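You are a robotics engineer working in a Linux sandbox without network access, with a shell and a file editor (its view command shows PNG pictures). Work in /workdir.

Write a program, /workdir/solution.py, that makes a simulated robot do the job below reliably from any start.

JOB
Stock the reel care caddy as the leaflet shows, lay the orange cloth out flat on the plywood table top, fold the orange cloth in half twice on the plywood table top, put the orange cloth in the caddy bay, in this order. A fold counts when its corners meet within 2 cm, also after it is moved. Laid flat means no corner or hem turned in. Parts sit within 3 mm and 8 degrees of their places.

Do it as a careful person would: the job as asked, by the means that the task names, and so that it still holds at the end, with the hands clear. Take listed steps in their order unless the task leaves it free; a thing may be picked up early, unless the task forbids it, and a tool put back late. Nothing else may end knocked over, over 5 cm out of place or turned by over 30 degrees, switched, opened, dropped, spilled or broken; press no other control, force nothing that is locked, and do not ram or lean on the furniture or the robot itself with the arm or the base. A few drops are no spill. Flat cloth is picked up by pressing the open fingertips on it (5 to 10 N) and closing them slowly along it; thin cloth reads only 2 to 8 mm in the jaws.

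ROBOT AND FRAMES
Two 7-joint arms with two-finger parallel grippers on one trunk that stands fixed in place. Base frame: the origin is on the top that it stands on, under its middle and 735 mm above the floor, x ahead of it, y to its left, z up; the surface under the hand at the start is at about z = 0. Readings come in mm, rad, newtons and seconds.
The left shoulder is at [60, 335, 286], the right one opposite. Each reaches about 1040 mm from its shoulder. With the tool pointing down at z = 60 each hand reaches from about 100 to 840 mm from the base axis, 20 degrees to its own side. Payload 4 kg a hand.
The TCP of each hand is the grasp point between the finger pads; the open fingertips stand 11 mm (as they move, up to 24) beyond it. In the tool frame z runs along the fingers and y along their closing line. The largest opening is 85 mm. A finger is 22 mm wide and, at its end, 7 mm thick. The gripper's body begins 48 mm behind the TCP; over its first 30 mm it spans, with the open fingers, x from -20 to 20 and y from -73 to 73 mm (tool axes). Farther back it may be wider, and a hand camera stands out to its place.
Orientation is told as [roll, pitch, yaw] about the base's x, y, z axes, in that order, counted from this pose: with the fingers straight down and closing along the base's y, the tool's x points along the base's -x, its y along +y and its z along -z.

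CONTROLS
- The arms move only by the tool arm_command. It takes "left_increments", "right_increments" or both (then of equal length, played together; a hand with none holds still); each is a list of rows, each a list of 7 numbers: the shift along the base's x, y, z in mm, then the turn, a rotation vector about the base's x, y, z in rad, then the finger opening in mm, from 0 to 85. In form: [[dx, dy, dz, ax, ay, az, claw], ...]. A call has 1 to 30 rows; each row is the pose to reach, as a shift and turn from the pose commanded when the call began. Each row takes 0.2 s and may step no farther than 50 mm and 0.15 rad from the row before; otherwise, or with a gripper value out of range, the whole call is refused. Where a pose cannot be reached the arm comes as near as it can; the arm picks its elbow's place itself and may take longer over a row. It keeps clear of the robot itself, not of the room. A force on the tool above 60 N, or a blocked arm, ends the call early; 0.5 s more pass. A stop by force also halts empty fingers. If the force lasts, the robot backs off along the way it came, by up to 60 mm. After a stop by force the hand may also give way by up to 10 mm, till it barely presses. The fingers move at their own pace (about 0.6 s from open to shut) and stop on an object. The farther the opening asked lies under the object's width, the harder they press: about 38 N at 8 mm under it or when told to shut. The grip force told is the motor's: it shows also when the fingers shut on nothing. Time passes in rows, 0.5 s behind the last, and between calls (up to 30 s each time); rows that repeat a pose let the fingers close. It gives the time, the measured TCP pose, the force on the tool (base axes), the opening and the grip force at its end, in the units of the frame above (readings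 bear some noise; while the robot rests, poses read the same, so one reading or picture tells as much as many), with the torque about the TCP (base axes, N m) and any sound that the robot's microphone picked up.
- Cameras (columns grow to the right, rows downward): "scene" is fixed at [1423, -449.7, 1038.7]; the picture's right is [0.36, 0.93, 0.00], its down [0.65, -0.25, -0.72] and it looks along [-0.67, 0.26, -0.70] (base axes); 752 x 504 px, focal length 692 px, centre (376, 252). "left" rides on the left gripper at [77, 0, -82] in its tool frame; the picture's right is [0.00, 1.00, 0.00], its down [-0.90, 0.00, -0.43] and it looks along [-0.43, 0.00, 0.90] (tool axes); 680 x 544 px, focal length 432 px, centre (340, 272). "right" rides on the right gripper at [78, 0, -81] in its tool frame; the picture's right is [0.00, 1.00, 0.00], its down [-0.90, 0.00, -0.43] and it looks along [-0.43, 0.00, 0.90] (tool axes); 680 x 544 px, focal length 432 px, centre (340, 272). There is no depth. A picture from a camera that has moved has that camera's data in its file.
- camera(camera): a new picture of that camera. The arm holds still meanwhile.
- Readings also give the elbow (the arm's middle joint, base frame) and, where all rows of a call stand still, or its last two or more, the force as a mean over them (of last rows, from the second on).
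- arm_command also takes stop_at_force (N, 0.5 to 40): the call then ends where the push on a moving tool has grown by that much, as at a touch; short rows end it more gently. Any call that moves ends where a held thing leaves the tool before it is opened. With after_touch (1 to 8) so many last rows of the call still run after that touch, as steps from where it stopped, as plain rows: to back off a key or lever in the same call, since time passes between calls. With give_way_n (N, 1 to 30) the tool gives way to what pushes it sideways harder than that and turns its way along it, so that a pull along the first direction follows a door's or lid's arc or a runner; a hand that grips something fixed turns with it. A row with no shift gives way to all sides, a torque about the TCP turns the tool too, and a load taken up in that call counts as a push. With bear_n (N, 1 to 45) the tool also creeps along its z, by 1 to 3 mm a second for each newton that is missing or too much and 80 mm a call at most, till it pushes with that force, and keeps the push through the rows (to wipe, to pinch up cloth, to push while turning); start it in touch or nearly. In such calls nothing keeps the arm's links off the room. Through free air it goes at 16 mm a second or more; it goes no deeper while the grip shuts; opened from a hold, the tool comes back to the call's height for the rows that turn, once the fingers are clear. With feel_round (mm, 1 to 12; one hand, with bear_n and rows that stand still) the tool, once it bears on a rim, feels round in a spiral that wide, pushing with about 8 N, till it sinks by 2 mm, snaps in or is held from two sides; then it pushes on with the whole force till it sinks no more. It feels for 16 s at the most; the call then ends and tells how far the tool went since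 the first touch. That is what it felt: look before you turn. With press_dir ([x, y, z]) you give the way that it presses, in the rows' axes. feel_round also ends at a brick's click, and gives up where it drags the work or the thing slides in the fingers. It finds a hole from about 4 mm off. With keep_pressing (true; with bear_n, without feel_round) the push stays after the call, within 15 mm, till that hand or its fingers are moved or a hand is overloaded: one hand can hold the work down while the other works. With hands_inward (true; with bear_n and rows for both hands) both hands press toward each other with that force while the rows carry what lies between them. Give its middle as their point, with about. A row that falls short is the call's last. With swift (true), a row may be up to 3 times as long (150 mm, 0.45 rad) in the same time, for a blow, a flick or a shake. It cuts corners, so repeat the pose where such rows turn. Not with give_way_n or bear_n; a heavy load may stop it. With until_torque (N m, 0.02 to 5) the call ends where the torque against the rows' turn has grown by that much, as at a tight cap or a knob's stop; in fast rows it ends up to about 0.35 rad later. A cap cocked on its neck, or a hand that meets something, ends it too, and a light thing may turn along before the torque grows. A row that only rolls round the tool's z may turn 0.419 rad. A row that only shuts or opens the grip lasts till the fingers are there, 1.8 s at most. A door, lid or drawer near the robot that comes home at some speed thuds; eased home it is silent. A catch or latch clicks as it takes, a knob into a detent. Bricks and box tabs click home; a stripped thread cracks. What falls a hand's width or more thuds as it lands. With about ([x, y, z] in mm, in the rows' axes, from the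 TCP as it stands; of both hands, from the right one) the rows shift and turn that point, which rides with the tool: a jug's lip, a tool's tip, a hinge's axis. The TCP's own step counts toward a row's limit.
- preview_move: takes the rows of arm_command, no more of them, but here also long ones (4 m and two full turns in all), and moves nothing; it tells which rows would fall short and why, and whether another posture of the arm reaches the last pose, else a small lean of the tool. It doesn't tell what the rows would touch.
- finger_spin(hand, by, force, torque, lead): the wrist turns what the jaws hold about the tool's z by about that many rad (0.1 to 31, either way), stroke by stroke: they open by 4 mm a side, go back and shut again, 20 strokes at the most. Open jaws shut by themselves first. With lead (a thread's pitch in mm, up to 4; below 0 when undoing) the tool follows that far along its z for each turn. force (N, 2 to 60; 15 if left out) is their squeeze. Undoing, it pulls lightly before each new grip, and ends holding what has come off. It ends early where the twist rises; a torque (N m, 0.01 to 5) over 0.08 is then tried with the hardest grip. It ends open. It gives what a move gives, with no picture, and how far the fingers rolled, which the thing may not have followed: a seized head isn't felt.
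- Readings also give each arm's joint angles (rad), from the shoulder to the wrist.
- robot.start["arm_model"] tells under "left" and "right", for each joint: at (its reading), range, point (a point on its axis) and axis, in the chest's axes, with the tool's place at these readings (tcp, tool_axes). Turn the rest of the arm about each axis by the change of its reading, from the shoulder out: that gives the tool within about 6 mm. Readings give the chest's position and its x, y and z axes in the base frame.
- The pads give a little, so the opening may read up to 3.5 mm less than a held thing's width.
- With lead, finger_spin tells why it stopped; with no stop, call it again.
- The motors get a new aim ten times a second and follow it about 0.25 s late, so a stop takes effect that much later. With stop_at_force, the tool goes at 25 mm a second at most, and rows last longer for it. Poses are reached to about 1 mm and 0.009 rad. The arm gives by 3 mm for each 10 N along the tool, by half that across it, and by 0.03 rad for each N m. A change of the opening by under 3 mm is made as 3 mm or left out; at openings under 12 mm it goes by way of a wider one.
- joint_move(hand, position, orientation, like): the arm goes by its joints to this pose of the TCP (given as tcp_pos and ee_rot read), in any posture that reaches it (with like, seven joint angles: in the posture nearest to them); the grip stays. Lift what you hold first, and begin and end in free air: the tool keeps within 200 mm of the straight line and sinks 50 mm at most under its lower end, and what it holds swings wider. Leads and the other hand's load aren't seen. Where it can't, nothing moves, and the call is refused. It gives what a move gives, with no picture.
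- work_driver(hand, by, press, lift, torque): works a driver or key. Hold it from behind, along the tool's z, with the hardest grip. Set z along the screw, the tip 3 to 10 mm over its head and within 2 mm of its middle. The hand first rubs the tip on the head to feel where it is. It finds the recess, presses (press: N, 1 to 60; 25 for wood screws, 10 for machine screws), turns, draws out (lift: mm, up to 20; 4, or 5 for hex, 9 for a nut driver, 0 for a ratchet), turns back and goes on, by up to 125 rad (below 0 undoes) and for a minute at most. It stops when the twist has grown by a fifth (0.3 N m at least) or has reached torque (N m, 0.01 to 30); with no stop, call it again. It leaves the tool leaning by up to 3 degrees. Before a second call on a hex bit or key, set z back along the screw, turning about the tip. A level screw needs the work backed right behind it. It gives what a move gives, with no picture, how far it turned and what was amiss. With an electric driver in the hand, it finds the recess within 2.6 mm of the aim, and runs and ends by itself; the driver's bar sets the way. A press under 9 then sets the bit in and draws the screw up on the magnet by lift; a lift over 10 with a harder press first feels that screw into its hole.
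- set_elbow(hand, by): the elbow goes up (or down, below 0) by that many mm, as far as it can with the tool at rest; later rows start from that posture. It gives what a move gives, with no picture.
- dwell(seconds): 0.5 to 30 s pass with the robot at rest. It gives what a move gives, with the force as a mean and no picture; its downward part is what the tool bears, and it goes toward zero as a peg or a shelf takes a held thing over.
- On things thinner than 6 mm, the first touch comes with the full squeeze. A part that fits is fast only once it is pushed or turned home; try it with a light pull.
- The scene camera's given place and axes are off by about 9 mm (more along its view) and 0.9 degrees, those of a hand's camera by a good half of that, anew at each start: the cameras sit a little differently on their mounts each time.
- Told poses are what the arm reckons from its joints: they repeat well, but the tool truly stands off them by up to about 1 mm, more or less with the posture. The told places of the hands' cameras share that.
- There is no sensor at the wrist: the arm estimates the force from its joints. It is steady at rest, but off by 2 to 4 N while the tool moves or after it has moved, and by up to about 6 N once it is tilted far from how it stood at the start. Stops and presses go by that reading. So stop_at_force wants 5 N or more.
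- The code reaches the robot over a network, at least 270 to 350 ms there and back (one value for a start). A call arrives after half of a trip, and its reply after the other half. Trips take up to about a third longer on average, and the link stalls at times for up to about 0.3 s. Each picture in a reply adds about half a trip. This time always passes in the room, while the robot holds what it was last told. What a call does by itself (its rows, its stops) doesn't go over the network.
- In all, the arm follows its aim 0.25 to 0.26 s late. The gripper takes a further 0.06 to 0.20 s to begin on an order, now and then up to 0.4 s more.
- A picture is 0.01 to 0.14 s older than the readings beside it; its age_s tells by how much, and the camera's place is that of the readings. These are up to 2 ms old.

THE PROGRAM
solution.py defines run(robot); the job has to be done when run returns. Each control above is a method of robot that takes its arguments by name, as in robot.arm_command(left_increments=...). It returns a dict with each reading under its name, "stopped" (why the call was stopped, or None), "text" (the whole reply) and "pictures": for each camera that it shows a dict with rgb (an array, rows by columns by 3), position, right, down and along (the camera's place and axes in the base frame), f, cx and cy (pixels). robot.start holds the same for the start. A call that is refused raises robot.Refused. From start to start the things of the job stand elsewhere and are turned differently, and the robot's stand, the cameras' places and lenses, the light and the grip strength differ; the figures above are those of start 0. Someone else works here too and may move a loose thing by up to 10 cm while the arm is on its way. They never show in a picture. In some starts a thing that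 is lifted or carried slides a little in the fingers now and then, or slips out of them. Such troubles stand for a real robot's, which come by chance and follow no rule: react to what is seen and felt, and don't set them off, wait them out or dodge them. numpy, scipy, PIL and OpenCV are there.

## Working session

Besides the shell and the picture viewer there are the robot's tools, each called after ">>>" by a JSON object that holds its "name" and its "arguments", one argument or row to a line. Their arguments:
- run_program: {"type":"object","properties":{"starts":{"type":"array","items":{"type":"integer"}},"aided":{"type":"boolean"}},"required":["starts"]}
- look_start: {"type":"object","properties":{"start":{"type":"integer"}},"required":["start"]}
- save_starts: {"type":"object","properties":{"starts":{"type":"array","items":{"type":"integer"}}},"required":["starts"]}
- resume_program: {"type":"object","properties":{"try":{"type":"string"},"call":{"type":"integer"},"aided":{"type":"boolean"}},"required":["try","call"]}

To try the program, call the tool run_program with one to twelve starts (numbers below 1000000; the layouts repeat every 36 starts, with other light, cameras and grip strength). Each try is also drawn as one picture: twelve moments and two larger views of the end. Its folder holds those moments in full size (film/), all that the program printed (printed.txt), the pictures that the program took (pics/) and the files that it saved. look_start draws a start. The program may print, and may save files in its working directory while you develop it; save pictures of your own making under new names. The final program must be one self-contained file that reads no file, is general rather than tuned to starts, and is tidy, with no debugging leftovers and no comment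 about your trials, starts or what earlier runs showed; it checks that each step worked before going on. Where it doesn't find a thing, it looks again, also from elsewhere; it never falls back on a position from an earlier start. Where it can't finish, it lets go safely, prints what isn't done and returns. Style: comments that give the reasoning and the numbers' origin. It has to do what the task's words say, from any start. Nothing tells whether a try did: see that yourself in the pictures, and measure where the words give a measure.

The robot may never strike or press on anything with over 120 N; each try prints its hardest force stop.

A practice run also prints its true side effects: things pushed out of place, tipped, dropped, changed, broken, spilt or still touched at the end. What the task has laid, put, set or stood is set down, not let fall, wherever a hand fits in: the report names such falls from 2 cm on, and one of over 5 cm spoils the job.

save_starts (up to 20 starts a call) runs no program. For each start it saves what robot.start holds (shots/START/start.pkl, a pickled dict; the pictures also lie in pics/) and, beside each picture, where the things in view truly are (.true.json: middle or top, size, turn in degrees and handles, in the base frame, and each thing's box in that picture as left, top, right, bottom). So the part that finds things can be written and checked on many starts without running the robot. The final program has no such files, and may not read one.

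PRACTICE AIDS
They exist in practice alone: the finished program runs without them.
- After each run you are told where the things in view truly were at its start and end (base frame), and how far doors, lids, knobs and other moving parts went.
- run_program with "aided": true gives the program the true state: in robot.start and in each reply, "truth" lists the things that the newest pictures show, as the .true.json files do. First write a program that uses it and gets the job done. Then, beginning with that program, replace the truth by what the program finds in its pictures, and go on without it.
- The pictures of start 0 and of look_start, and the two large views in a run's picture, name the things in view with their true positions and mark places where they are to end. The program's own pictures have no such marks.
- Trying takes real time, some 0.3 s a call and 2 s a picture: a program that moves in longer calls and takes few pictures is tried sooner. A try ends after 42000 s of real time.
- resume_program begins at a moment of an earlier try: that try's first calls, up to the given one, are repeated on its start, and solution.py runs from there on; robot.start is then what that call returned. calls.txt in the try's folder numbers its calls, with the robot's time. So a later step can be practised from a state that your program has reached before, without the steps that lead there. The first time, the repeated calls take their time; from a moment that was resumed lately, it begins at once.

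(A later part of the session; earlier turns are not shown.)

```bash
cd /workdir; wc -l src/*; cat src/10_head.py src/20_view.py src/25_arms.py
```

```text
    80 src/10_head.py
    52 src/20_view.py
   181 src/25_arms.py
   136 src/30_caddy.py
   260 src/40_parts.py
   345 src/50_bench.py
   361 src/60_stock.py
   139 src/70_outline.py
   346 src/75_plan.py
   178 src/77_edge.py
   158 src/80_handling.py
   174 src/82_spread.py
   135 src/85_fold.py
    43 src/90_run.py
  2588 total
"""Stock the reel care caddy, spread the orange cloth, fold it twice and lay it in the bay.

Lengths are in mm and angles in rad unless a name says degrees. Caddy coordinates are
(u, v, z): from the caddy's middle, u along the rack toward its smallest hole, v toward
the rack and the leaflet behind it, z up from the table.
"""
import contextlib
import functools
import itertools
from collections import namedtuple

import cv2
import numpy as np
from scipy.ndimage import (binary_fill_holes, distance_transform_edt, gaussian_filter1d,
                           map_coordinates, maximum_filter1d)
from scipy.optimize import least_squares, minimize
from scipy.spatial.transform import Rotation as Rot

UP = np.array([0.0, 0.0, 1.0])
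HANDS = ("left", "right")


class Trouble(Exception):
    """A step can't be finished; the text says what is missing."""


def unit(v):
    v = np.asarray(v, float)
    return v / np.maximum(np.linalg.norm(v, axis=-1, keepdims=True), 1e-9)


def dist(a, b):
    return float(np.linalg.norm(np.asarray(a, float) - np.asarray(b, float)))


def at(p, z):
    """The point over p at the height z."""
    return np.array([p[0], p[1], z], float)


def heading(v):
    return float(np.arctan2(v[1], v[0]))


def toward(angle):
    return np.array([np.cos(angle), np.sin(angle), 0.0])


def wrap(angle, period=2 * np.pi):
    return (angle + period / 2) % period - period / 2


def turn(angle):
    c, s = np.cos(angle), np.sin(angle)
    return np.array([[c, -s, 0.0], [s, c, 0.0], [0.0, 0.0, 1.0]])


def to_base(pose, points):
    """Points of a frame that lies at pose (x, y, yaw) on the table, in the base frame."""
    return np.asarray(points, float) @ turn(pose[2]).T + at(pose, 0)


def from_base(pose, points):
    return (np.asarray(points, float) - at(pose, 0)) @ turn(pose[2])


def fit_line(points):
    """Middle, direction (from the first point to the last) and scatter of the points."""
    middle = points.mean(0)
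    _, spread, axes = np.linalg.svd(points - middle, full_matrices=False)
    return (middle, axes[0] * np.sign(axes[0] @ (points[-1] - points[0])),
            spread[1] / np.sqrt(len(points)))


def grid(centre, half, step, z):
    """Level grid of points: rows run along y, columns along x."""
    x, y = np.meshgrid(*(np.arange(-h, h + step / 2, step) for h in half))
    return np.stack([x + centre[0], y + centre[1], np.full(x.shape, float(z))], -1)


# ---------------------------------------------------------------------------- pictures

class View:
    """One picture of a hand camera. mount (shift, turn) corrects the camera's told place."""

    def __init__(self, picture, mount):
        self.rgb, self.f = picture["rgb"], picture["f"]
        self.middle = np.array([picture["cx"], picture["cy"]]) - 0.5
        axes = np.column_stack([picture[k] for k in ("right", "down", "along")])
        self.told = np.array(picture["position"], float), Rot.from_matrix(axes).as_matrix()
        self.place(mount)
        # In logarithms, light and colour cast are offsets and drop out of differences.
        self.log = np.log(cv2.GaussianBlur(self.rgb.astype(np.float32), (0, 0), 0.8) + 6)
        self.grey = self.log.mean(2)
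        self.slopes = [cv2.Sobel(self.log, cv2.CV_32F, *order) / 8 for order in ((1, 0), (0, 1))]

    def place(self, mount):
        p, R = self.told
        self.p, self.R = p + R @ mount[:3], R @ Rot.from_rotvec(mount[3:]).as_matrix()
        return self

    def project(self, points):
        q = (np.asarray(points, float) - self.p) @ self.R
        return self.middle + self.f * q[..., :2] / np.maximum(q[..., 2:], 1e-3)

    def on_level(self, pixels, z):
        """Where the rays through these pixels meet the level z."""
        flat = (np.asarray(pixels, float) - self.middle) / self.f
        ray = np.concatenate([flat, np.ones(flat.shape[:-1] + (1,))], -1) @ self.R.T
        return self.p + ray * (z - self.p[2]) / ray[..., 2:]

    def sees(self, pixels):
        """False outside the picture and behind the wide-open fingers and the palm."""
        u, v = pixels[..., 0], pixels[..., 1]
        height, width = self.grey.shape
        side, low = np.abs(u - self.middle[0]) / self.f, (v - self.middle[1]) / self.f
        fingers = (low > 0.07) & (side > 0.24) & (side < 0.43 + low) | (low > 0.58)
        return (u > 3) & (u < width - 4) & (v > 3) & (v < height - 4) & ~fingers

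    def sample(self, image, pixels):
        flat = pixels.reshape(-1, 2).astype(np.float32)
        rows = np.resize(flat, (len(flat) // 1000 + 1, 1000, 2))   # remap wants a table
        out = cv2.remap(image, rows, None, cv2.INTER_LINEAR, borderMode=cv2.BORDER_REPLICATE)
        out = out.reshape((-1,) + image.shape[2:])[:len(flat)]
        return out.reshape(pixels.shape[:-1] + image.shape[2:])

    def tones(self, reference):
        """Red over green, green over blue and brightness, each against a reference colour."""
        r, g, b = cv2.split(self.log - reference.astype(np.float32))
        return cv2.merge([r - g, g - b, (r + g + b) / 3])


# ---------------------------------------------------------------------------- the arms

# A pose is [x, y, z, facing, lean x, lean y, opening]: facing is the heading of the tool's
# x (the camera's side), lean the way and the angle that the fingers point off plumb.
SHOULDER = {"left": np.array([60.0, 335.0, 286.0]), "right": np.array([60.0, -335.0, 286.0])}
WRIST_BACK = 310.0      # from the TCP back to the wrist's centre, by the arm model
LONGEST = 712.0         # shoulder to wrist; the straight arm has 735 and is singular there
SHORTEST = 255.0        # the elbow's limit allows 243
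CAMERA, CAMERA_PITCH = np.array([77.5, 0.0, -81.5]), 0.445
WIDE = 85.0
DOWN_AXES = np.diag([-1.0, 1.0, -1.0])   # the tool's axes at roll = pitch = yaw = 0


def pose_at(p, facing, lean=(0, 0), opening=WIDE):
    return np.array([p[0], p[1], p[2], facing, lean[0], lean[1], opening], float)


def changed(pose, z=None, opening=None, by=(0, 0, 0)):
    pose = pose + [*by, 0, 0, 0, 0]
    pose[2] = pose[2] if z is None else z
    pose[6] = pose[6] if opening is None else opening
    return pose


def leaning(pose):
    return cv2.Rodrigues(np.array([pose[5], -pose[4], 0.0]))[0]


def axes_of(pose):
    c, s = np.cos(pose[3]), np.sin(pose[3])
    return leaning(pose) @ np.array([[c, s, 0.0], [s, -c, 0.0], [0.0, 0.0, -1.0]])


def pose_of(p, R, opening):
    """The pose that has the tool's axes R."""
    pose = pose_at(p, 0, unit(R[:2, 2]) * np.arccos(np.clip(-R[2, 2], -1, 1)), opening)
    pose[3] = heading(leaning(pose).T @ R[:, 0])
    return pose


def wrist_of(pose):
    return pose[:3] - WRIST_BACK * axes_of(pose)[:, 2]


def tip_drop(pose):
    """How far the fingertips' lowest corner lies under the TCP; they advance as they close."""
    x, y, z = axes_of(pose)[2]
    return -z * (24 - 13 * (max(pose[6] - 10, 0) / 75) ** 2) + 11 * abs(x) + (pose[6] / 2 + 7) * abs(y)


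def outward(hand, p):
    """Level direction from the hand's shoulder to the point."""
    return unit(at(p[:3] - SHOULDER[hand], 0))


def least_lean(hand, p, way):
    """The least lean toward way that keeps the wrist in reach (cosine rule); inf if none does."""
    d = p[:3] - SHOULDER[hand]
    need = (d @ d + WRIST_BACK ** 2 - LONGEST ** 2) / (2 * WRIST_BACK)
    most = np.hypot(d @ way, d[2])
    if need > most:
        return np.inf
    return max(0.0, np.arcsin(max(need / most, -1.0)) - np.arctan2(-d[2], d @ way))


def reaching(hand, pose):
    """The pose, leaning away from the shoulder by as much more as the arm needs to get there."""
    way = outward(hand, pose)
    for extra in np.arange(0, 1.3, 0.02):
        tried = pose + [0, 0, 0, 0, *(extra * way[:2]), 0]
        if dist(wrist_of(tried), SHOULDER[hand]) <= LONGEST + 0.5:
            break
    return tried


def unwound(hand, poses):
    """The poses with their facings counted from the far side: the last joint has its stop where
    the camera faces the shoulder, so the hand must never turn past there."""
    poses = np.array(poses)
    out = np.array([heading(outward(hand, pose)) for pose in poses])
    poses[:, 3] = out + wrap(poses[:, 3] - out)
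    return poses


def parking(hand):
    """High, off the other hand's ground, and so far out that the upper arm isn't upright: there
    the first and third joints line up and drift against each other."""
    point = SHOULDER[hand] + {"left": (440, 65, 164), "right": (350, -270, 164)}[hand]
    return pose_at(point, heading(outward(hand, point)))


class Rig:
    """Both arms and their cameras, moved by absolute poses."""

    def __init__(self, robot):
        self.robot, self.read = robot, robot.start
        self.opening = dict.fromkeys(HANDS, WIDE)
        self.mount = {hand: np.zeros(6) for hand in HANDS}

    def width(self, hand):
        return self.read[hand + "_gripper_width"]

    def force(self, hand):
        return np.array(self.read[hand + "_force"], float)

    def pose(self, hand):
        R = Rot.from_euler("xyz", self.read[hand + "_ee_rot"]).as_matrix() @ DOWN_AXES
        return pose_of(self.read[hand + "_tcp_pos"], R, self.opening[hand])

    def note(self, reply):
        self.read = {**self.read, **reply}
        return reply["stopped"]

    def move(self, ways, step=45.0, **options):
        """Pass through each hand's poses, in step with the other; gives why it stopped."""
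        # One more row at the end lets the arm come to rest before it is read.
        knots = {hand: unwound(hand, [self.pose(hand), *way, way[-1]]) for hand, way in ways.items()}
        counts = 1
        for knot in knots.values():
            change = np.diff(knot, axis=0)
            angle = np.abs(change[:, 3]) + np.linalg.norm(change[:, 4:6], axis=1)
            shift = np.linalg.norm(change[:, :3], axis=1)
            counts = np.maximum(counts, np.ceil(np.maximum(shift / step, angle / 0.13)))
        rows = {hand: [changed(a + (b - a) * (k + 1) / n, opening=b[6])
                       for a, b, n in zip(knot, knot[1:], counts) for k in range(int(n))]
                for hand, knot in knots.items()}
        for first in range(0, int(counts.sum()), 30):
            call, openings = {}, dict(self.opening)
            for hand, poses in rows.items():
                now, poses = self.pose(hand), poses[first:first + 30]
                call[hand + "_increments"] = [
                    [*(pose[:3] - now[:3]).tolist(),
                     *Rot.from_matrix(axes_of(pose) @ axes_of(now).T).as_rotvec().tolist(),
                     float(pose[6])] for pose in poses]
                self.opening[hand] = poses[-1][6]
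            try:
                stopped = self.note(self.robot.arm_command(**call, **options))
            except self.robot.Refused as refusal:   # the call before has fallen short
                self.opening = openings
                return str(refusal)
            if stopped:
                return stopped
        return None

    def go(self, hand, *poses, **options):
        return self.move({hand: poses}, **options)

    def feel_down(self, hand, pose, force):
        """Go to the pose till something is touched; True if it was reached."""
        # The force is reckoned from the joints and jumps at times: a real touch stops it twice.
        return not (self.go(hand, pose, stop_at_force=force)
                    and (self.force(hand)[2] > 5 or self.go(hand, pose, stop_at_force=force)))

    def unwind(self, hand):
        """Park by the joints, with the elbow up and the wrist in the middle of its range."""
        pose = parking(hand)
        angles = Rot.from_matrix(axes_of(pose) @ DOWN_AXES).as_euler("xyz")
        # It is refused while the other arm is in the way.
        with contextlib.suppress(self.robot.Refused):
            self.note(self.robot.joint_move(hand=hand, position=pose[:3].tolist(),
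                                            orientation=angles.tolist(),
                                            like=[-pose[3], 0.35, 0, 1.0, 0, 1.8, 0]))

    def raise_elbow(self, hand):
        """Swing the elbow back up if it has strayed by over 20 degrees to the side."""
        line = unit(wrist_of(self.pose(hand)) - SHOULDER[hand])
        across, upper = unit(np.cross(UP, line)), self.read[hand + "_elbow"] - SHOULDER[hand]
        aside, up = upper @ across, upper @ np.cross(line, across)
        if abs(aside) > max(0.36 * up, 45):
            with contextlib.suppress(self.robot.Refused):
                self.note(self.robot.set_elbow(hand=hand, by=float(np.hypot(aside, up) - up)))

    def wait(self, seconds):
        self.note(self.robot.dwell(seconds=seconds))

    def look(self, hand):
        reply = self.robot.camera(camera=hand)
        self.note(reply)
        return View(reply["pictures"][hand], self.mount[hand])
```

```bash
cd /workdir; cat src/70_outline.py src/75_plan.py
```

```text
# -------------------------------------------------------------------- seeing the cloth

SIDE = 310.0            # the cloth's side, measured as it lies flat

# A point of the outline: the way into the cloth there, and how much it is like a true corner.
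Corner = namedtuple("Corner", "point inward score")


def crossing(a, b):
    """Where two level lines, each (point, direction, ...), meet."""
    return a[0] + a[1] * np.cross(b[0] - a[0], b[1])[2] / (np.cross(a[1], b[1])[2] + 1e-9)


def border_of(quad, count):
    return np.concatenate([np.linspace(a, b, count, endpoint=False)
                           for a, b in zip(quad, np.roll(quad, -1, 0))])


class Outline:
    """The cloth as it lies, seen from above at one cell a millimetre."""

    def __init__(self, cells, mask, whole):
        self.origin, self.whole, self.area = cells[0, 0], whole, float(mask.sum())
        self.centre = cells[mask].mean(0)
        self.depth = distance_transform_edt(mask) - distance_transform_edt(~mask)
        border = cv2.findContours(mask.astype(np.uint8), cv2.RETR_EXTERNAL,
                                  cv2.CHAIN_APPROX_NONE)[0][0][::-1, 0]
        border = gaussian_filter1d(cells[border[:, 1], border[:, 0]], 1.5, axis=0, mode="wrap")
        length = np.cumsum(np.linalg.norm(border - np.roll(border, 1, 0), axis=1))
        steps = np.arange(length[0], length[-1], 1.0)
        # Counterclockwise, a point each millimetre.
        self.border = np.column_stack([np.interp(steps, length, c) for c in border.T])

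    def inside(self, points):
        """How far the points lie inside the outline."""
        index = (points - self.origin)[..., 1::-1]
        return map_coordinates(self.depth, index.reshape(-1, 2).T, order=1,
                               mode="nearest").reshape(index.shape[:-1])

    def corners(self):
        """The outline's tips. A true corner is sharp and square, between straight hems; or it
        ends a narrow point of bunched cloth, while a fold makes a wide one."""
        border, found = self.border, []
        before, after = (unit(s * (np.roll(border, -s * 22, 0) - border)) for s in (-1, 1))
        bend = np.arctan2(np.cross(before, after)[:, 2], (before * after).sum(1))
        for i in np.flatnonzero((bend > 0.45) & (bend == maximum_filter1d(bend, 45, mode="wrap"))):
            a, b = (fit_line(border.take(i + s * np.arange(5, 38), 0, mode="wrap")) for s in (-1, 1))
            misfit = [np.arcsin(a[1] @ b[1]) / 0.3, max(a[2], b[2]) / 1.5,
                      dist(crossing(a, b), border[i]) / 8]
            arms = unit(border.take([i - 70, i + 70], 0, mode="wrap") - border[i])
            spread = np.arctan2(np.cross(arms[1], arms[0])[2], arms[0] @ arms[1]) % (2 * np.pi)
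            found.append(Corner(border[i], unit(a[1] + b[1]),
                                1 / (1 + np.square(misfit).sum()) - 0.35 * (spread - np.pi / 2)))
        return found

    def quad(self):
        """The four-cornered figure that fits the outline, counterclockwise."""
        box = cv2.boxPoints(cv2.minAreaRect(self.border[:, :2].astype(np.float32)))
        quad = np.array([at(p, self.origin[2]) for p in box])
        for _ in range(2):
            lines = []
            for a, b in zip(quad, np.roll(quad, -1, 0)):
                marks = np.linspace(a, b, 50)[4:-4]
                nearest = np.linalg.norm(marks[:, None] - self.border, axis=2).argmin(1)
                lines.append(fit_line(self.border[nearest]))
            quad = np.array([crossing(lines[k - 1], lines[k]) for k in range(4)])
        return quad

    def hems_lie_out(self):
        """Whether the outline is a square of the cloth's size, apart from its corners."""
        quad = self.quad()
        sides = np.linalg.norm(quad - np.roll(quad, -1, 0), axis=1)
        hems = border_of(quad, 10).reshape(4, 10, 3)[:, 2:-1]
        return (np.abs(sides - SIDE).max() < 15 and abs(dist(*quad[::2]) - dist(*quad[1::2])) < 45
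                and self.inside(hems).min() > -10)

    def turned_in(self):
        """(point, inward, shortfall) of the corners that are turned in.

        A corner that merely curls up is still pointed. The smallest one that can be turned in has
        legs of 20 mm: it falls 14 mm short, and is 28 mm wide where it ends.
        """
        quad, faults = self.quad(), []
        for corner in quad:
            inward = unit(quad.mean(0) - corner)
            cells = to_base([*corner[:2], heading(inward)], grid((35, 0), (50, 30), 1, 0))
            widths = (self.inside(cells) > 0).sum(0)
            first = (widths[:-4] > 0).argmax()
            if first - 15 > 12 or widths[first + 4] > 22:
                faults.append((corner, inward, first - 15))
        return faults

    def is_flat(self):
        return self.whole and self.hems_lie_out() and not self.turned_in()

    def excess(self, long, short):
        """By how much the outline is longer, wider and more askew than a rectangle of that size."""
        quad = self.quad()
        sides = np.linalg.norm(quad - np.roll(quad, -1, 0), axis=1)
        sides = np.roll(sides, int(sides[::2].sum() < sides[1::2].sum()))
        return np.append(sides - [long, short] * 2, (dist(quad[0], quad[2]) - dist(quad[1], quad[3])) / 2)


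def box_corners(low, high):
    return np.array(list(itertools.product(*zip(low, high))), float)


def see_cloth(bench, hand, view, centre, least=0.08):
    """The largest patch on the table that is much redder than the plywood, or None."""
    cells = grid(centre, (400, 400), 1.0, min(floor_under(bench.frame(), at(centre, 0)), BAY_Z) + 2)
    pixels = view.project(cells)

    def behind(box):
        covered = np.zeros(view.grey.shape, np.float32)
        hull = view.project(to_base(bench.caddy[hand], box_corners(box[0] - 2, box[1] + 2)))
        cv2.fillConvexPoly(covered, cv2.convexHull(hull.clip(-9999, 9999).astype(np.int32)), 1.0)
        return view.sample(covered, pixels) > 0.5

    room, seen, caddy = bench.room_at(cells), view.sees(pixels), behind(WALLS)
    table = seen & (room > 10) & ~caddy
    if table.sum() < 2.5 * least * SIDE ** 2:
        return None
    tones = view.sample(view.tones(bench.white[hand]), pixels)
    red, yellow, _ = np.moveaxis(tones - np.percentile(tones[table], 25, axis=0), -1, 0)
    # The cloth is 0.33 redder than the plywood; its border is half way up. The caddy's wood is
    # as red, but only 0.15 yellower where the cloth is 0.45.
    mask = ((red > 0.18) & seen & ~behind(RACK)
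            & np.where(caddy, cv2.GaussianBlur(yellow, (0, 0), 1.5) > 0.32, room > -30))
    mask = cv2.morphologyEx(mask.astype(np.uint8), cv2.MORPH_OPEN, np.ones((3, 3), np.uint8))
    labels = cv2.connectedComponents(mask, connectivity=4)[1]
    mask = binary_fill_holes(labels == np.bincount(labels[(mask > 0) & ((room > 0) | caddy)],
                                                   minlength=2).argmax())
    if not least < mask.sum() / SIDE ** 2 < 1.5:
        return None
    rim = cv2.dilate(mask.astype(np.uint8), np.ones((5, 5), np.uint8)) > 0
    whole = seen[rim].all() and not (rim[[0, -1]].any() or rim[:, [0, -1]].any())
    return Outline(cells, mask, whole)


# ------------------------------------------------------- planning to hang and lay the cloth

PINCH = 40.0            # opening of a pinch; it takes half of that up into the jaws
PINCH_INSET = 31.0      # from a corner along its hem: nearer, the outer finger curls the corner under

# One way to hang the cloth from two pinches and lay it down: the span between them, how far
# behind them it comes to lie, its length then, how far the fingers point toward it, and the
# pinches' path (behind and over their last place). Down a slope the hem trails from its first
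# touch, about 35 mm behind its last place, and the drag pulls it straight.
Drape = namedtuple("Drape", "span behind length nod path")
SPREAD = Drape(200.0, 295.0, SIDE, 0.0, ((370, 323), (170, 146), (55, 45), (15, 18), (0, 14)))
FOLD = Drape(278.0, 143.0, SIDE / 2, 0.75, ((195, 175), (180, 150), (140, 115), (45, 38), (0, 12)))

# Where the held line comes to rest: its middle, its heading, and the way the cloth trails.
Lane = namedtuple("Lane", "middle heading trail")
Spot = namedtuple("Spot", "cost point closing")


def fingertip(pose):
    """The spot that the shut fingers pinch: of leaning ones it is toward their lower edge."""
    x, _, z = axes_of(pose).T
    return pose[:3] + 24 * z - 8 * np.clip(x[2] / 0.15, -1, 1) * x


def tips_at(point, facing, lean, opening=0.0):
    pose = pose_at(point, facing, lean, opening)
    return changed(pose, by=point - fingertip(pose))


def touching(point, facing, lean, opening):
    """The pose whose fingertips just touch one layer of cloth there."""
    pose = tips_at(point, facing, lean, opening)
    return changed(pose, z=point[2] + 1 + tip_drop(pose))


def camera_height(pose):
    return pose[2] + axes_of(pose)[2] @ CAMERA


def toward_each_other(poses):
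    """For each hand, the part along its jaws of the way toward the other hand."""
    middle = np.mean([pose[:3] for pose in poses.values()], 0)
    jaws = {hand: at(axes_of(pose)[:, 1], 0) for hand, pose in poses.items()}
    return {hand: jaws[hand] * (jaws[hand] @ unit(at(middle - pose[:3], 0))) for hand, pose in poses.items()}


def workable(bench, poses, margin=8):
    return (all(can_take(hand, pose) and bench.clearance(hand, pose) > margin
                for hand, pose in poses.items()) and (len(poses) < 2 or gap_between(poses) > 6))


def cheapest(options, count=None):
    return sorted(options, key=lambda option: option[0])[:count]


def least_cost(options, most):
    return min([most, *(option[0] for option in options)])


def pinch_poses(bench, hand, spots):
    """(cost, pose) of pinches there. Both fingertips must touch, so they lean only sideways."""
    options = []
    for (cost, point, closing), side in itertools.product(spots, (-1, 1)):
        facing = closing + side * np.pi / 2
        tips = point + np.outer([-1, 0, 1], toward(closing)) * (PINCH / 2 + 14)
        floors = floor_under(bench.frame(), tips)
        if (twist(hand, pose_at(point, facing)) < TWIST and dist(point[:2], SHOULDER[hand][:2]) < 940
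                and floors.max() == floors.min() < RACK_Z and bench.overhang(tips).max() < -3):
            for lean in np.radians(np.arange(-42, 43, 7)):
                pose = touching(at(point, floors[0]), facing, toward(facing) * lean, PINCH)
                # Bench.clearance takes the bay as filled to the brim.
                if workable(bench, {hand: changed(pose, by=UP * RACK_Z * (floors[0] > 0))}, 4):
                    options.append((cost + 3 * lean ** 2 + 0.03 * twist(hand, pose) ** 2, pose))
    return cheapest(options)


def pinch_pairs(bench, ends, count):
    """The cheapest (cost, poses by hand) for a hand at one of the spots of each end."""
    pairs = []
    for order in (ends, ends[::-1]):
        left, right = (pinch_poses(bench, *job)[:16] for job in zip(HANDS, order))
        pairs += [(a[0] + b[0], dict(zip(HANDS, (a[1], b[1])))) for a in left for b in right]

    def apart(poses):   # also when they have shut, and each has come nearer by that
        return min(gap_between(poses), 6 + gap_between(
            {hand: changed(poses[hand], by=way * PINCH / 2)
             for hand, way in toward_each_other(poses).items()})) > 12

    return list(itertools.islice((pair for pair in cheapest(pairs) if apart(pair[1])), count))


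def corner_spots(outline, corner, partner, offset):
    """Pinches that far from the tip along its hem, with both fingertips on the cloth."""
    hem = max((turn(side * np.pi / 4) @ corner.inward for side in (-1, 1)),
              key=lambda hem: hem @ (partner - corner.point))
    wanted = corner.point + hem * offset
    points, spots = grid(wanted, (45, 45), 3, 0).reshape(-1, 3), []
    for turned in np.radians(np.arange(-90, 90, 22.5)):
        closing = heading(hem) + turned
        pads = np.array([toward(closing) * s * (PINCH / 2 + 5) + toward(closing + np.pi / 2) * t
                         for s in (-1, 0, 1) for t in (-10, 10)])
        good = points[(outline.inside(points[:, None] + pads) > 2).all(1)]
        if len(good):
            away = np.linalg.norm(good - wanted, axis=1)
            # A ridge along the hem would leave the hem creased under; one across it doesn't.
            # That matters the more, the nearer the cloth is to flat.
            spots.append(Spot(away.min() / 30 + (1 + 8 * (outline.area / SIDE ** 2) ** 2) * abs(turned),
                              good[away.argmin()], closing))
    return spots


def hem_pinches(bench, quad):
    """Pinch pairs at the ends of the quad's first hem; 13 mm inside it, the whole width of the
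    fingertips is on the cloth."""
    along = unit(at(quad[1] - quad[0], 0))
    return pinch_pairs(bench, [
        [Spot(0, at(corner, 0) + way * PINCH_INSET + np.cross(UP, along) * 13, heading(along))]
        for corner, way in ((quad[0], along), (quad[1], -along))], 1)


def middle_pinches(bench, quad):
    """Pinch pairs that raise a ridge along the line half way from the quad's first hem."""
    ends = at(quad[0] + quad[3], 0) / 2, at(quad[1] + quad[2], 0) / 2
    along = unit(ends[1] - ends[0])
    # A pinch that is turned a little can lean toward its shoulder, and so reaches farther.
    return pinch_pairs(bench, [
        [Spot(20 * turned ** 2, end + way * (SIDE - FOLD.span) / 2, heading(along) + np.pi / 2 + turned)
         for turned in np.radians([0, -6, 6, -12, 12])] for end, way in zip(ends, (along, -along))], 2)


def each_hem(quad):
    return [np.roll(quad, k, 0) for k in range(4)]


def laid_quad(lane, drape):
    """The corners as the cloth lies then, counterclockwise."""
    return rectangle(lane.middle + lane.trail * (drape.behind - drape.length), lane.trail, drape.length, SIDE)


def rectangle(hem, axis, length, width):
    """The corners, counterclockwise, beginning with the two of the hem whose middle is given."""
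    return to_base([*hem[:2], heading(axis)],
                   [[s * length, t * width / 2, 0] for s, t in ((0, 1), (0, -1), (1, -1), (1, 1))])


def to_the_left(lane):
    """1 if the cloth trails to the left of the held line, else -1."""
    return np.cross(toward(lane.heading), lane.trail)[2]


class Hold:
    """The hands on the cloth as one frame. Its places are (middle of the pinches, heading of
    their line, nod of the fingers to the left of it). The hands lean as little as they can."""

    def __init__(self, poses):
        self.hands = list(poses)
        tips = np.array([fingertip(pose) for pose in poses.values()])
        self.middle, self.span = at(tips.mean(0), 0), dist(tips[0, :2], tips[-1, :2])
        self.heading = heading(tips[-1] - tips[0]) if self.span else poses[self.hands[0]][3]
        self.grips = {hand: (axes_of(pose), pose[3]) for hand, pose in poses.items()}
        self.first_heading = self.heading

    def hand_at(self, hand, point, angle, nod, lean):
        """The pose with that nod, leaning by that much more away from its shoulder."""
        return tips_at(point, self.grips[hand][1] + angle - self.first_heading,
                       toward(angle + np.pi / 2) * nod + outward(hand, point) * lean)

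    def reaching(self, hand, *place):
        """That pose with the least lean that keeps the wrist in reach."""
        lean = 0.0
        while True:
            pose = self.hand_at(hand, *place, lean)
            beyond = dist(wrist_of(pose), SHOULDER[hand]) - LONGEST + 4
            if beyond <= 0 or lean > 1.3:
                return pose
            lean += beyond / WRIST_BACK + 0.03   # it takes at least the first part

    def poses(self, middle, angle, nod):
        # Hands that are in each other's way nod apart. If one leaned along the line toward the
        # other, it would turn its corner of the cloth under.
        for apart in np.arange(0, 0.9, 0.08):
            poses = {}
            for hand, side in zip(self.hands, (-1, 1)):
                point = middle + toward(angle) * side * self.span / 2
                own = np.sign(np.cross(toward(angle), outward(hand, point))[2])
                poses[hand] = self.reaching(hand, point, angle, nod + own * apart)
            if len(poses) < 2 or gap_between(poses) > 12:
                break
        return poses

    def lead(self, lane):
        """How far the fingers swing ahead on their way down the lane."""
        return 0.0

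    def awkwardness(self, lane, drape):
        """What speaks against the hands' poses at the lane's end."""
        return 0.0

    def laying(self, lane, drape):
        """The places down the lane."""
        last, lead = self.heading + wrap(lane.heading - self.heading), self.lead(lane)
        return [(lane.middle + lane.trail * back + UP * up, last,
                 (drape.nod - lead * (1 - back / drape.path[0][0])) * to_the_left(lane))
                for back, up in drape.path]

    def way_to(self, bench, lane, drape):
        """The places from the pinches up, over and down the lane; or None."""
        down = self.laying(lane, drape)
        top, last, nod = down[0]
        over = [(self.middle + (top - self.middle) * t, self.heading + (last - self.heading) * t, nod * t)
                for t in np.linspace(0, 1, 7)]

        def brushes(places):
            return bench.over_tall_things(np.array([p + toward(angle) * SIDE * t for p, angle, _ in places
                                                    for t in np.linspace(-0.45, 0.45, 7)]))

        z = drape.path[0][1] + 15 + TALLEST * brushes(over[1:])
        way = ([(at(self.middle, up), self.heading, 0) for up in (40, z / 2)]
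               + [(at(p, z), *angles) for p, *angles in over] + down)
        checks = [down[-1], *down[:3], *way[1:8:2], way[0], way[2], (at(lane.middle, 130), *down[0][1:])]
        return way if not brushes(down[:3]) and self.can_follow(bench, checks) else None

    def can_follow(self, bench, places):
        return all(workable(bench, poses, 4) and min(map(camera_height, poses.values())) > 35
                   for poses in (self.poses(*place) for place in places))


class HemHold(Hold):
    """A hold near the ends of a hem. Each pinch is a short ridge across the hem. If its outer end
    comes down first, the corner beside it is dragged under; so that end is to land raised."""

    RAISED = 0.25

    def __init__(self, poses, centre):
        super().__init__(poses)
        # 1 if the cloth lies well to the left of the line, -1 if to the right.
        self.side = np.clip(np.cross(toward(self.heading), centre - self.middle)[2] / 80, -1, 1)

    def turns_over(self, lane):
        """1 if the cloth gets its other face up in that lane, -1 if not, between if unsure."""
        return -self.side * to_the_left(lane)

    def ridges(self, lane):
        """By hand, in its tool's axes: the way along its ridge that leads down the lane."""
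        ahead = turn(self.first_heading - lane.heading) @ -lane.trail
        return {hand: R.T @ toward(facing) * np.sign(toward(facing) @ ahead)
                for hand, (R, facing) in self.grips.items()}

    def lead(self, lane):
        # Beyond 0.8 rad a camera on the hand's lower side would meet the table.
        pinched = max(np.arcsin(ridge[2]) for ridge in self.ridges(lane).values())
        return np.clip(pinched + self.RAISED, 0, 0.8) * (self.turns_over(lane) < 0.5)

    def awkwardness(self, lane, drape):
        # Jaws that slant can't smooth the ridge out: only one fingertip touches.
        axes = {hand: axes_of(pose) for hand, pose in self.poses(*self.laying(lane, drape)[-1]).items()}
        low = [max(self.RAISED - axes[hand][2] @ ridge, 0) for hand, ridge in self.ridges(lane).items()]
        return (16 * np.square(low).sum() * (self.turns_over(lane) < 0.5)
                + sum(8 * R[2, 1] ** 2 + 30 * max(np.arccos(-R[2, 2]) - 0.85, 0) ** 2 for R in axes.values()))


class RidgeHold(Hold):
    """A hold on a ridge along the line: the hands only nod about it, so that it stays straight."""

    def hand_at(self, hand, point, angle, nod, lean):
        nod += lean * np.sign(np.cross(toward(angle), outward(hand, point))[2])
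        R = cv2.Rodrigues(toward(angle) * nod)[0] @ turn(angle - self.first_heading) @ self.grips[hand][0]
        pose = pose_of(point, R, 0.0)
        pose = tips_at(point, pose[3], pose[4:6])
        return changed(pose, z=max(pose[2], tip_drop(pose) + 3))


class Lanes:
    """The places where cloth can be laid in one way, best first. then(quad) is the cost of
    taking it up from there for the next step."""

    def __init__(self, bench, drape, then):
        self.bench, self.drape = bench, drape
        self.then = functools.cache(lambda k: then(laid_quad(self.all[k][1], drape)))
        middles = bench.cells[::4, ::4].reshape(-1, 3)
        middles, self.all = middles[bench.cloth_room(middles) > 25], []
        # From the left hand's pinch to the right hand's is the base's -y, give or take 105 degrees.
        for angle, side in itertools.product(np.radians(np.arange(-195, 16, 15)), (-1, 1)):
            trail = np.cross(UP, toward(angle)) * side
            quad = laid_quad(Lane(np.zeros(3), angle, trail), drape)
            room, landing = (bench.cloth_room(middles[:, None] + border_of(quad, 5) + trail * back).min(1)
                             for back in (0, 35))
            cost = np.maximum(60 - np.minimum(room, landing + 15), 0) / 15 + 100 * (room < 32) + 100 * (landing < 12)
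            for hand, end in zip(HANDS, (-0.5, 0.5)):
                # With the fingers plumb an arm reaches 720 mm; in the air it may lean for more.
                for back, easy in ((0, 700), (drape.path[0][0], 840)):
                    point = middles + toward(angle) * end * drape.span + trail * (back - WRIST_BACK * np.sin(drape.nod))
                    reach = np.linalg.norm((point - SHOULDER[hand])[:, :2], axis=1)
                    cost += (np.maximum(np.maximum(reach - easy, 430 - reach), 0) / 150) ** 2
                cost += (np.linalg.norm((middles + quad.mean(0) - SHOULDER[hand])[:, :2], axis=1) / 800) ** 4
                # The knuckles of a hand that nods are low, 85 mm behind the cloth.
                knuckles = from_base(bench.frame(), middles + toward(angle) * end * drape.span - trail * 85)
                cost += drape.nod * (np.maximum(40 - outside_box(knuckles, *WALLS), 0) / 10
                                     + 100 * (knuckles[:, 1] > -40) * (np.abs(knuckles[:, 0]) < 400))
            self.all += [(cost[k], Lane(middles[k], angle, trail)) for k in np.argsort(cost)[:16] if cost[k] < 15]
        self.all = cheapest(self.all)

    def best(self, hold, extra=lambda lane: 0):
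        """(cost, lane, way) of the best one that these hands can follow; extra is a further cost."""
        best = 50.0, None, None
        for cost, k in cheapest((cost + 0.25 * abs(wrap(lane.heading - hold.heading)) + extra(lane), k)
                                for k, (cost, lane) in enumerate(self.all)):
            if cost > best[0] - 0.3:
                break
            lane = self.all[k][1]
            cost += hold.awkwardness(lane, self.drape)
            way = cost < best[0] - 0.3 and hold.way_to(self.bench, lane, self.drape)
            if way and cost + self.then(k) < best[0]:
                best = cost + self.then(k), lane, way
        return best


def fold_plan(bench, lanes, quad):
    """(poses, lane, way) to lift the flat cloth by its middle line and lay it doubled; or None."""
    for _, poses in cheapest(pair for hem in each_hem(quad)[:2] for pair in middle_pinches(bench, hem)):
        _, lane, way = lanes.best(RidgeHold(poses))
        if lane:
            return poses, lane, way
    return None


def fold_places(bench, lanes, quad):
    """(cost, quad) of nearby places from which the flat cloth can be folded, with some reach to spare."""
    shifts, leans = grid((0, 0), (240, 240), 6, 0).reshape(-1, 3), np.radians(np.arange(-42, 43, 7))
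    middles, places = at(quad.mean(0), 0) + shifts, []
    for turned in np.radians(np.arange(-45, 45, 7.5)):
        shape = (quad - quad.mean(0)) @ turn(turned).T
        room = bench.cloth_room(middles[:, None] + border_of(shape, 8)).min(1)
        for along in (unit(hem[1] - hem[0]) for hem in each_hem(shape)):
            wrists = (WRIST_BACK + 24) * (np.outer(np.cos(leans), UP) + np.outer(np.sin(leans), along))
            cost = (np.linalg.norm(shifts, axis=1) / 150 + 4 * abs(turned)
                    + np.maximum(25 - room, 0) / 10 + 100 * (room < 10))
            for hand, end in zip(HANDS, (-0.5, 0.5)):
                spare = LONGEST - np.linalg.norm(
                    middles[:, None] + along * end * FOLD.span + wrists - SHOULDER[hand], axis=2)
                cost += (2 * leans ** 2 + np.maximum(20 - spare, 0) / 8 + 100 * (spare < 4)).min(1)
            places += [(cost.min(), middles[cost.argmin()] + shape)] * bool(cost.min() < 12)
    return list(itertools.islice((place for place in cheapest(places, 12)
                                  if fold_plan(bench, lanes, place[1])), 2))
```

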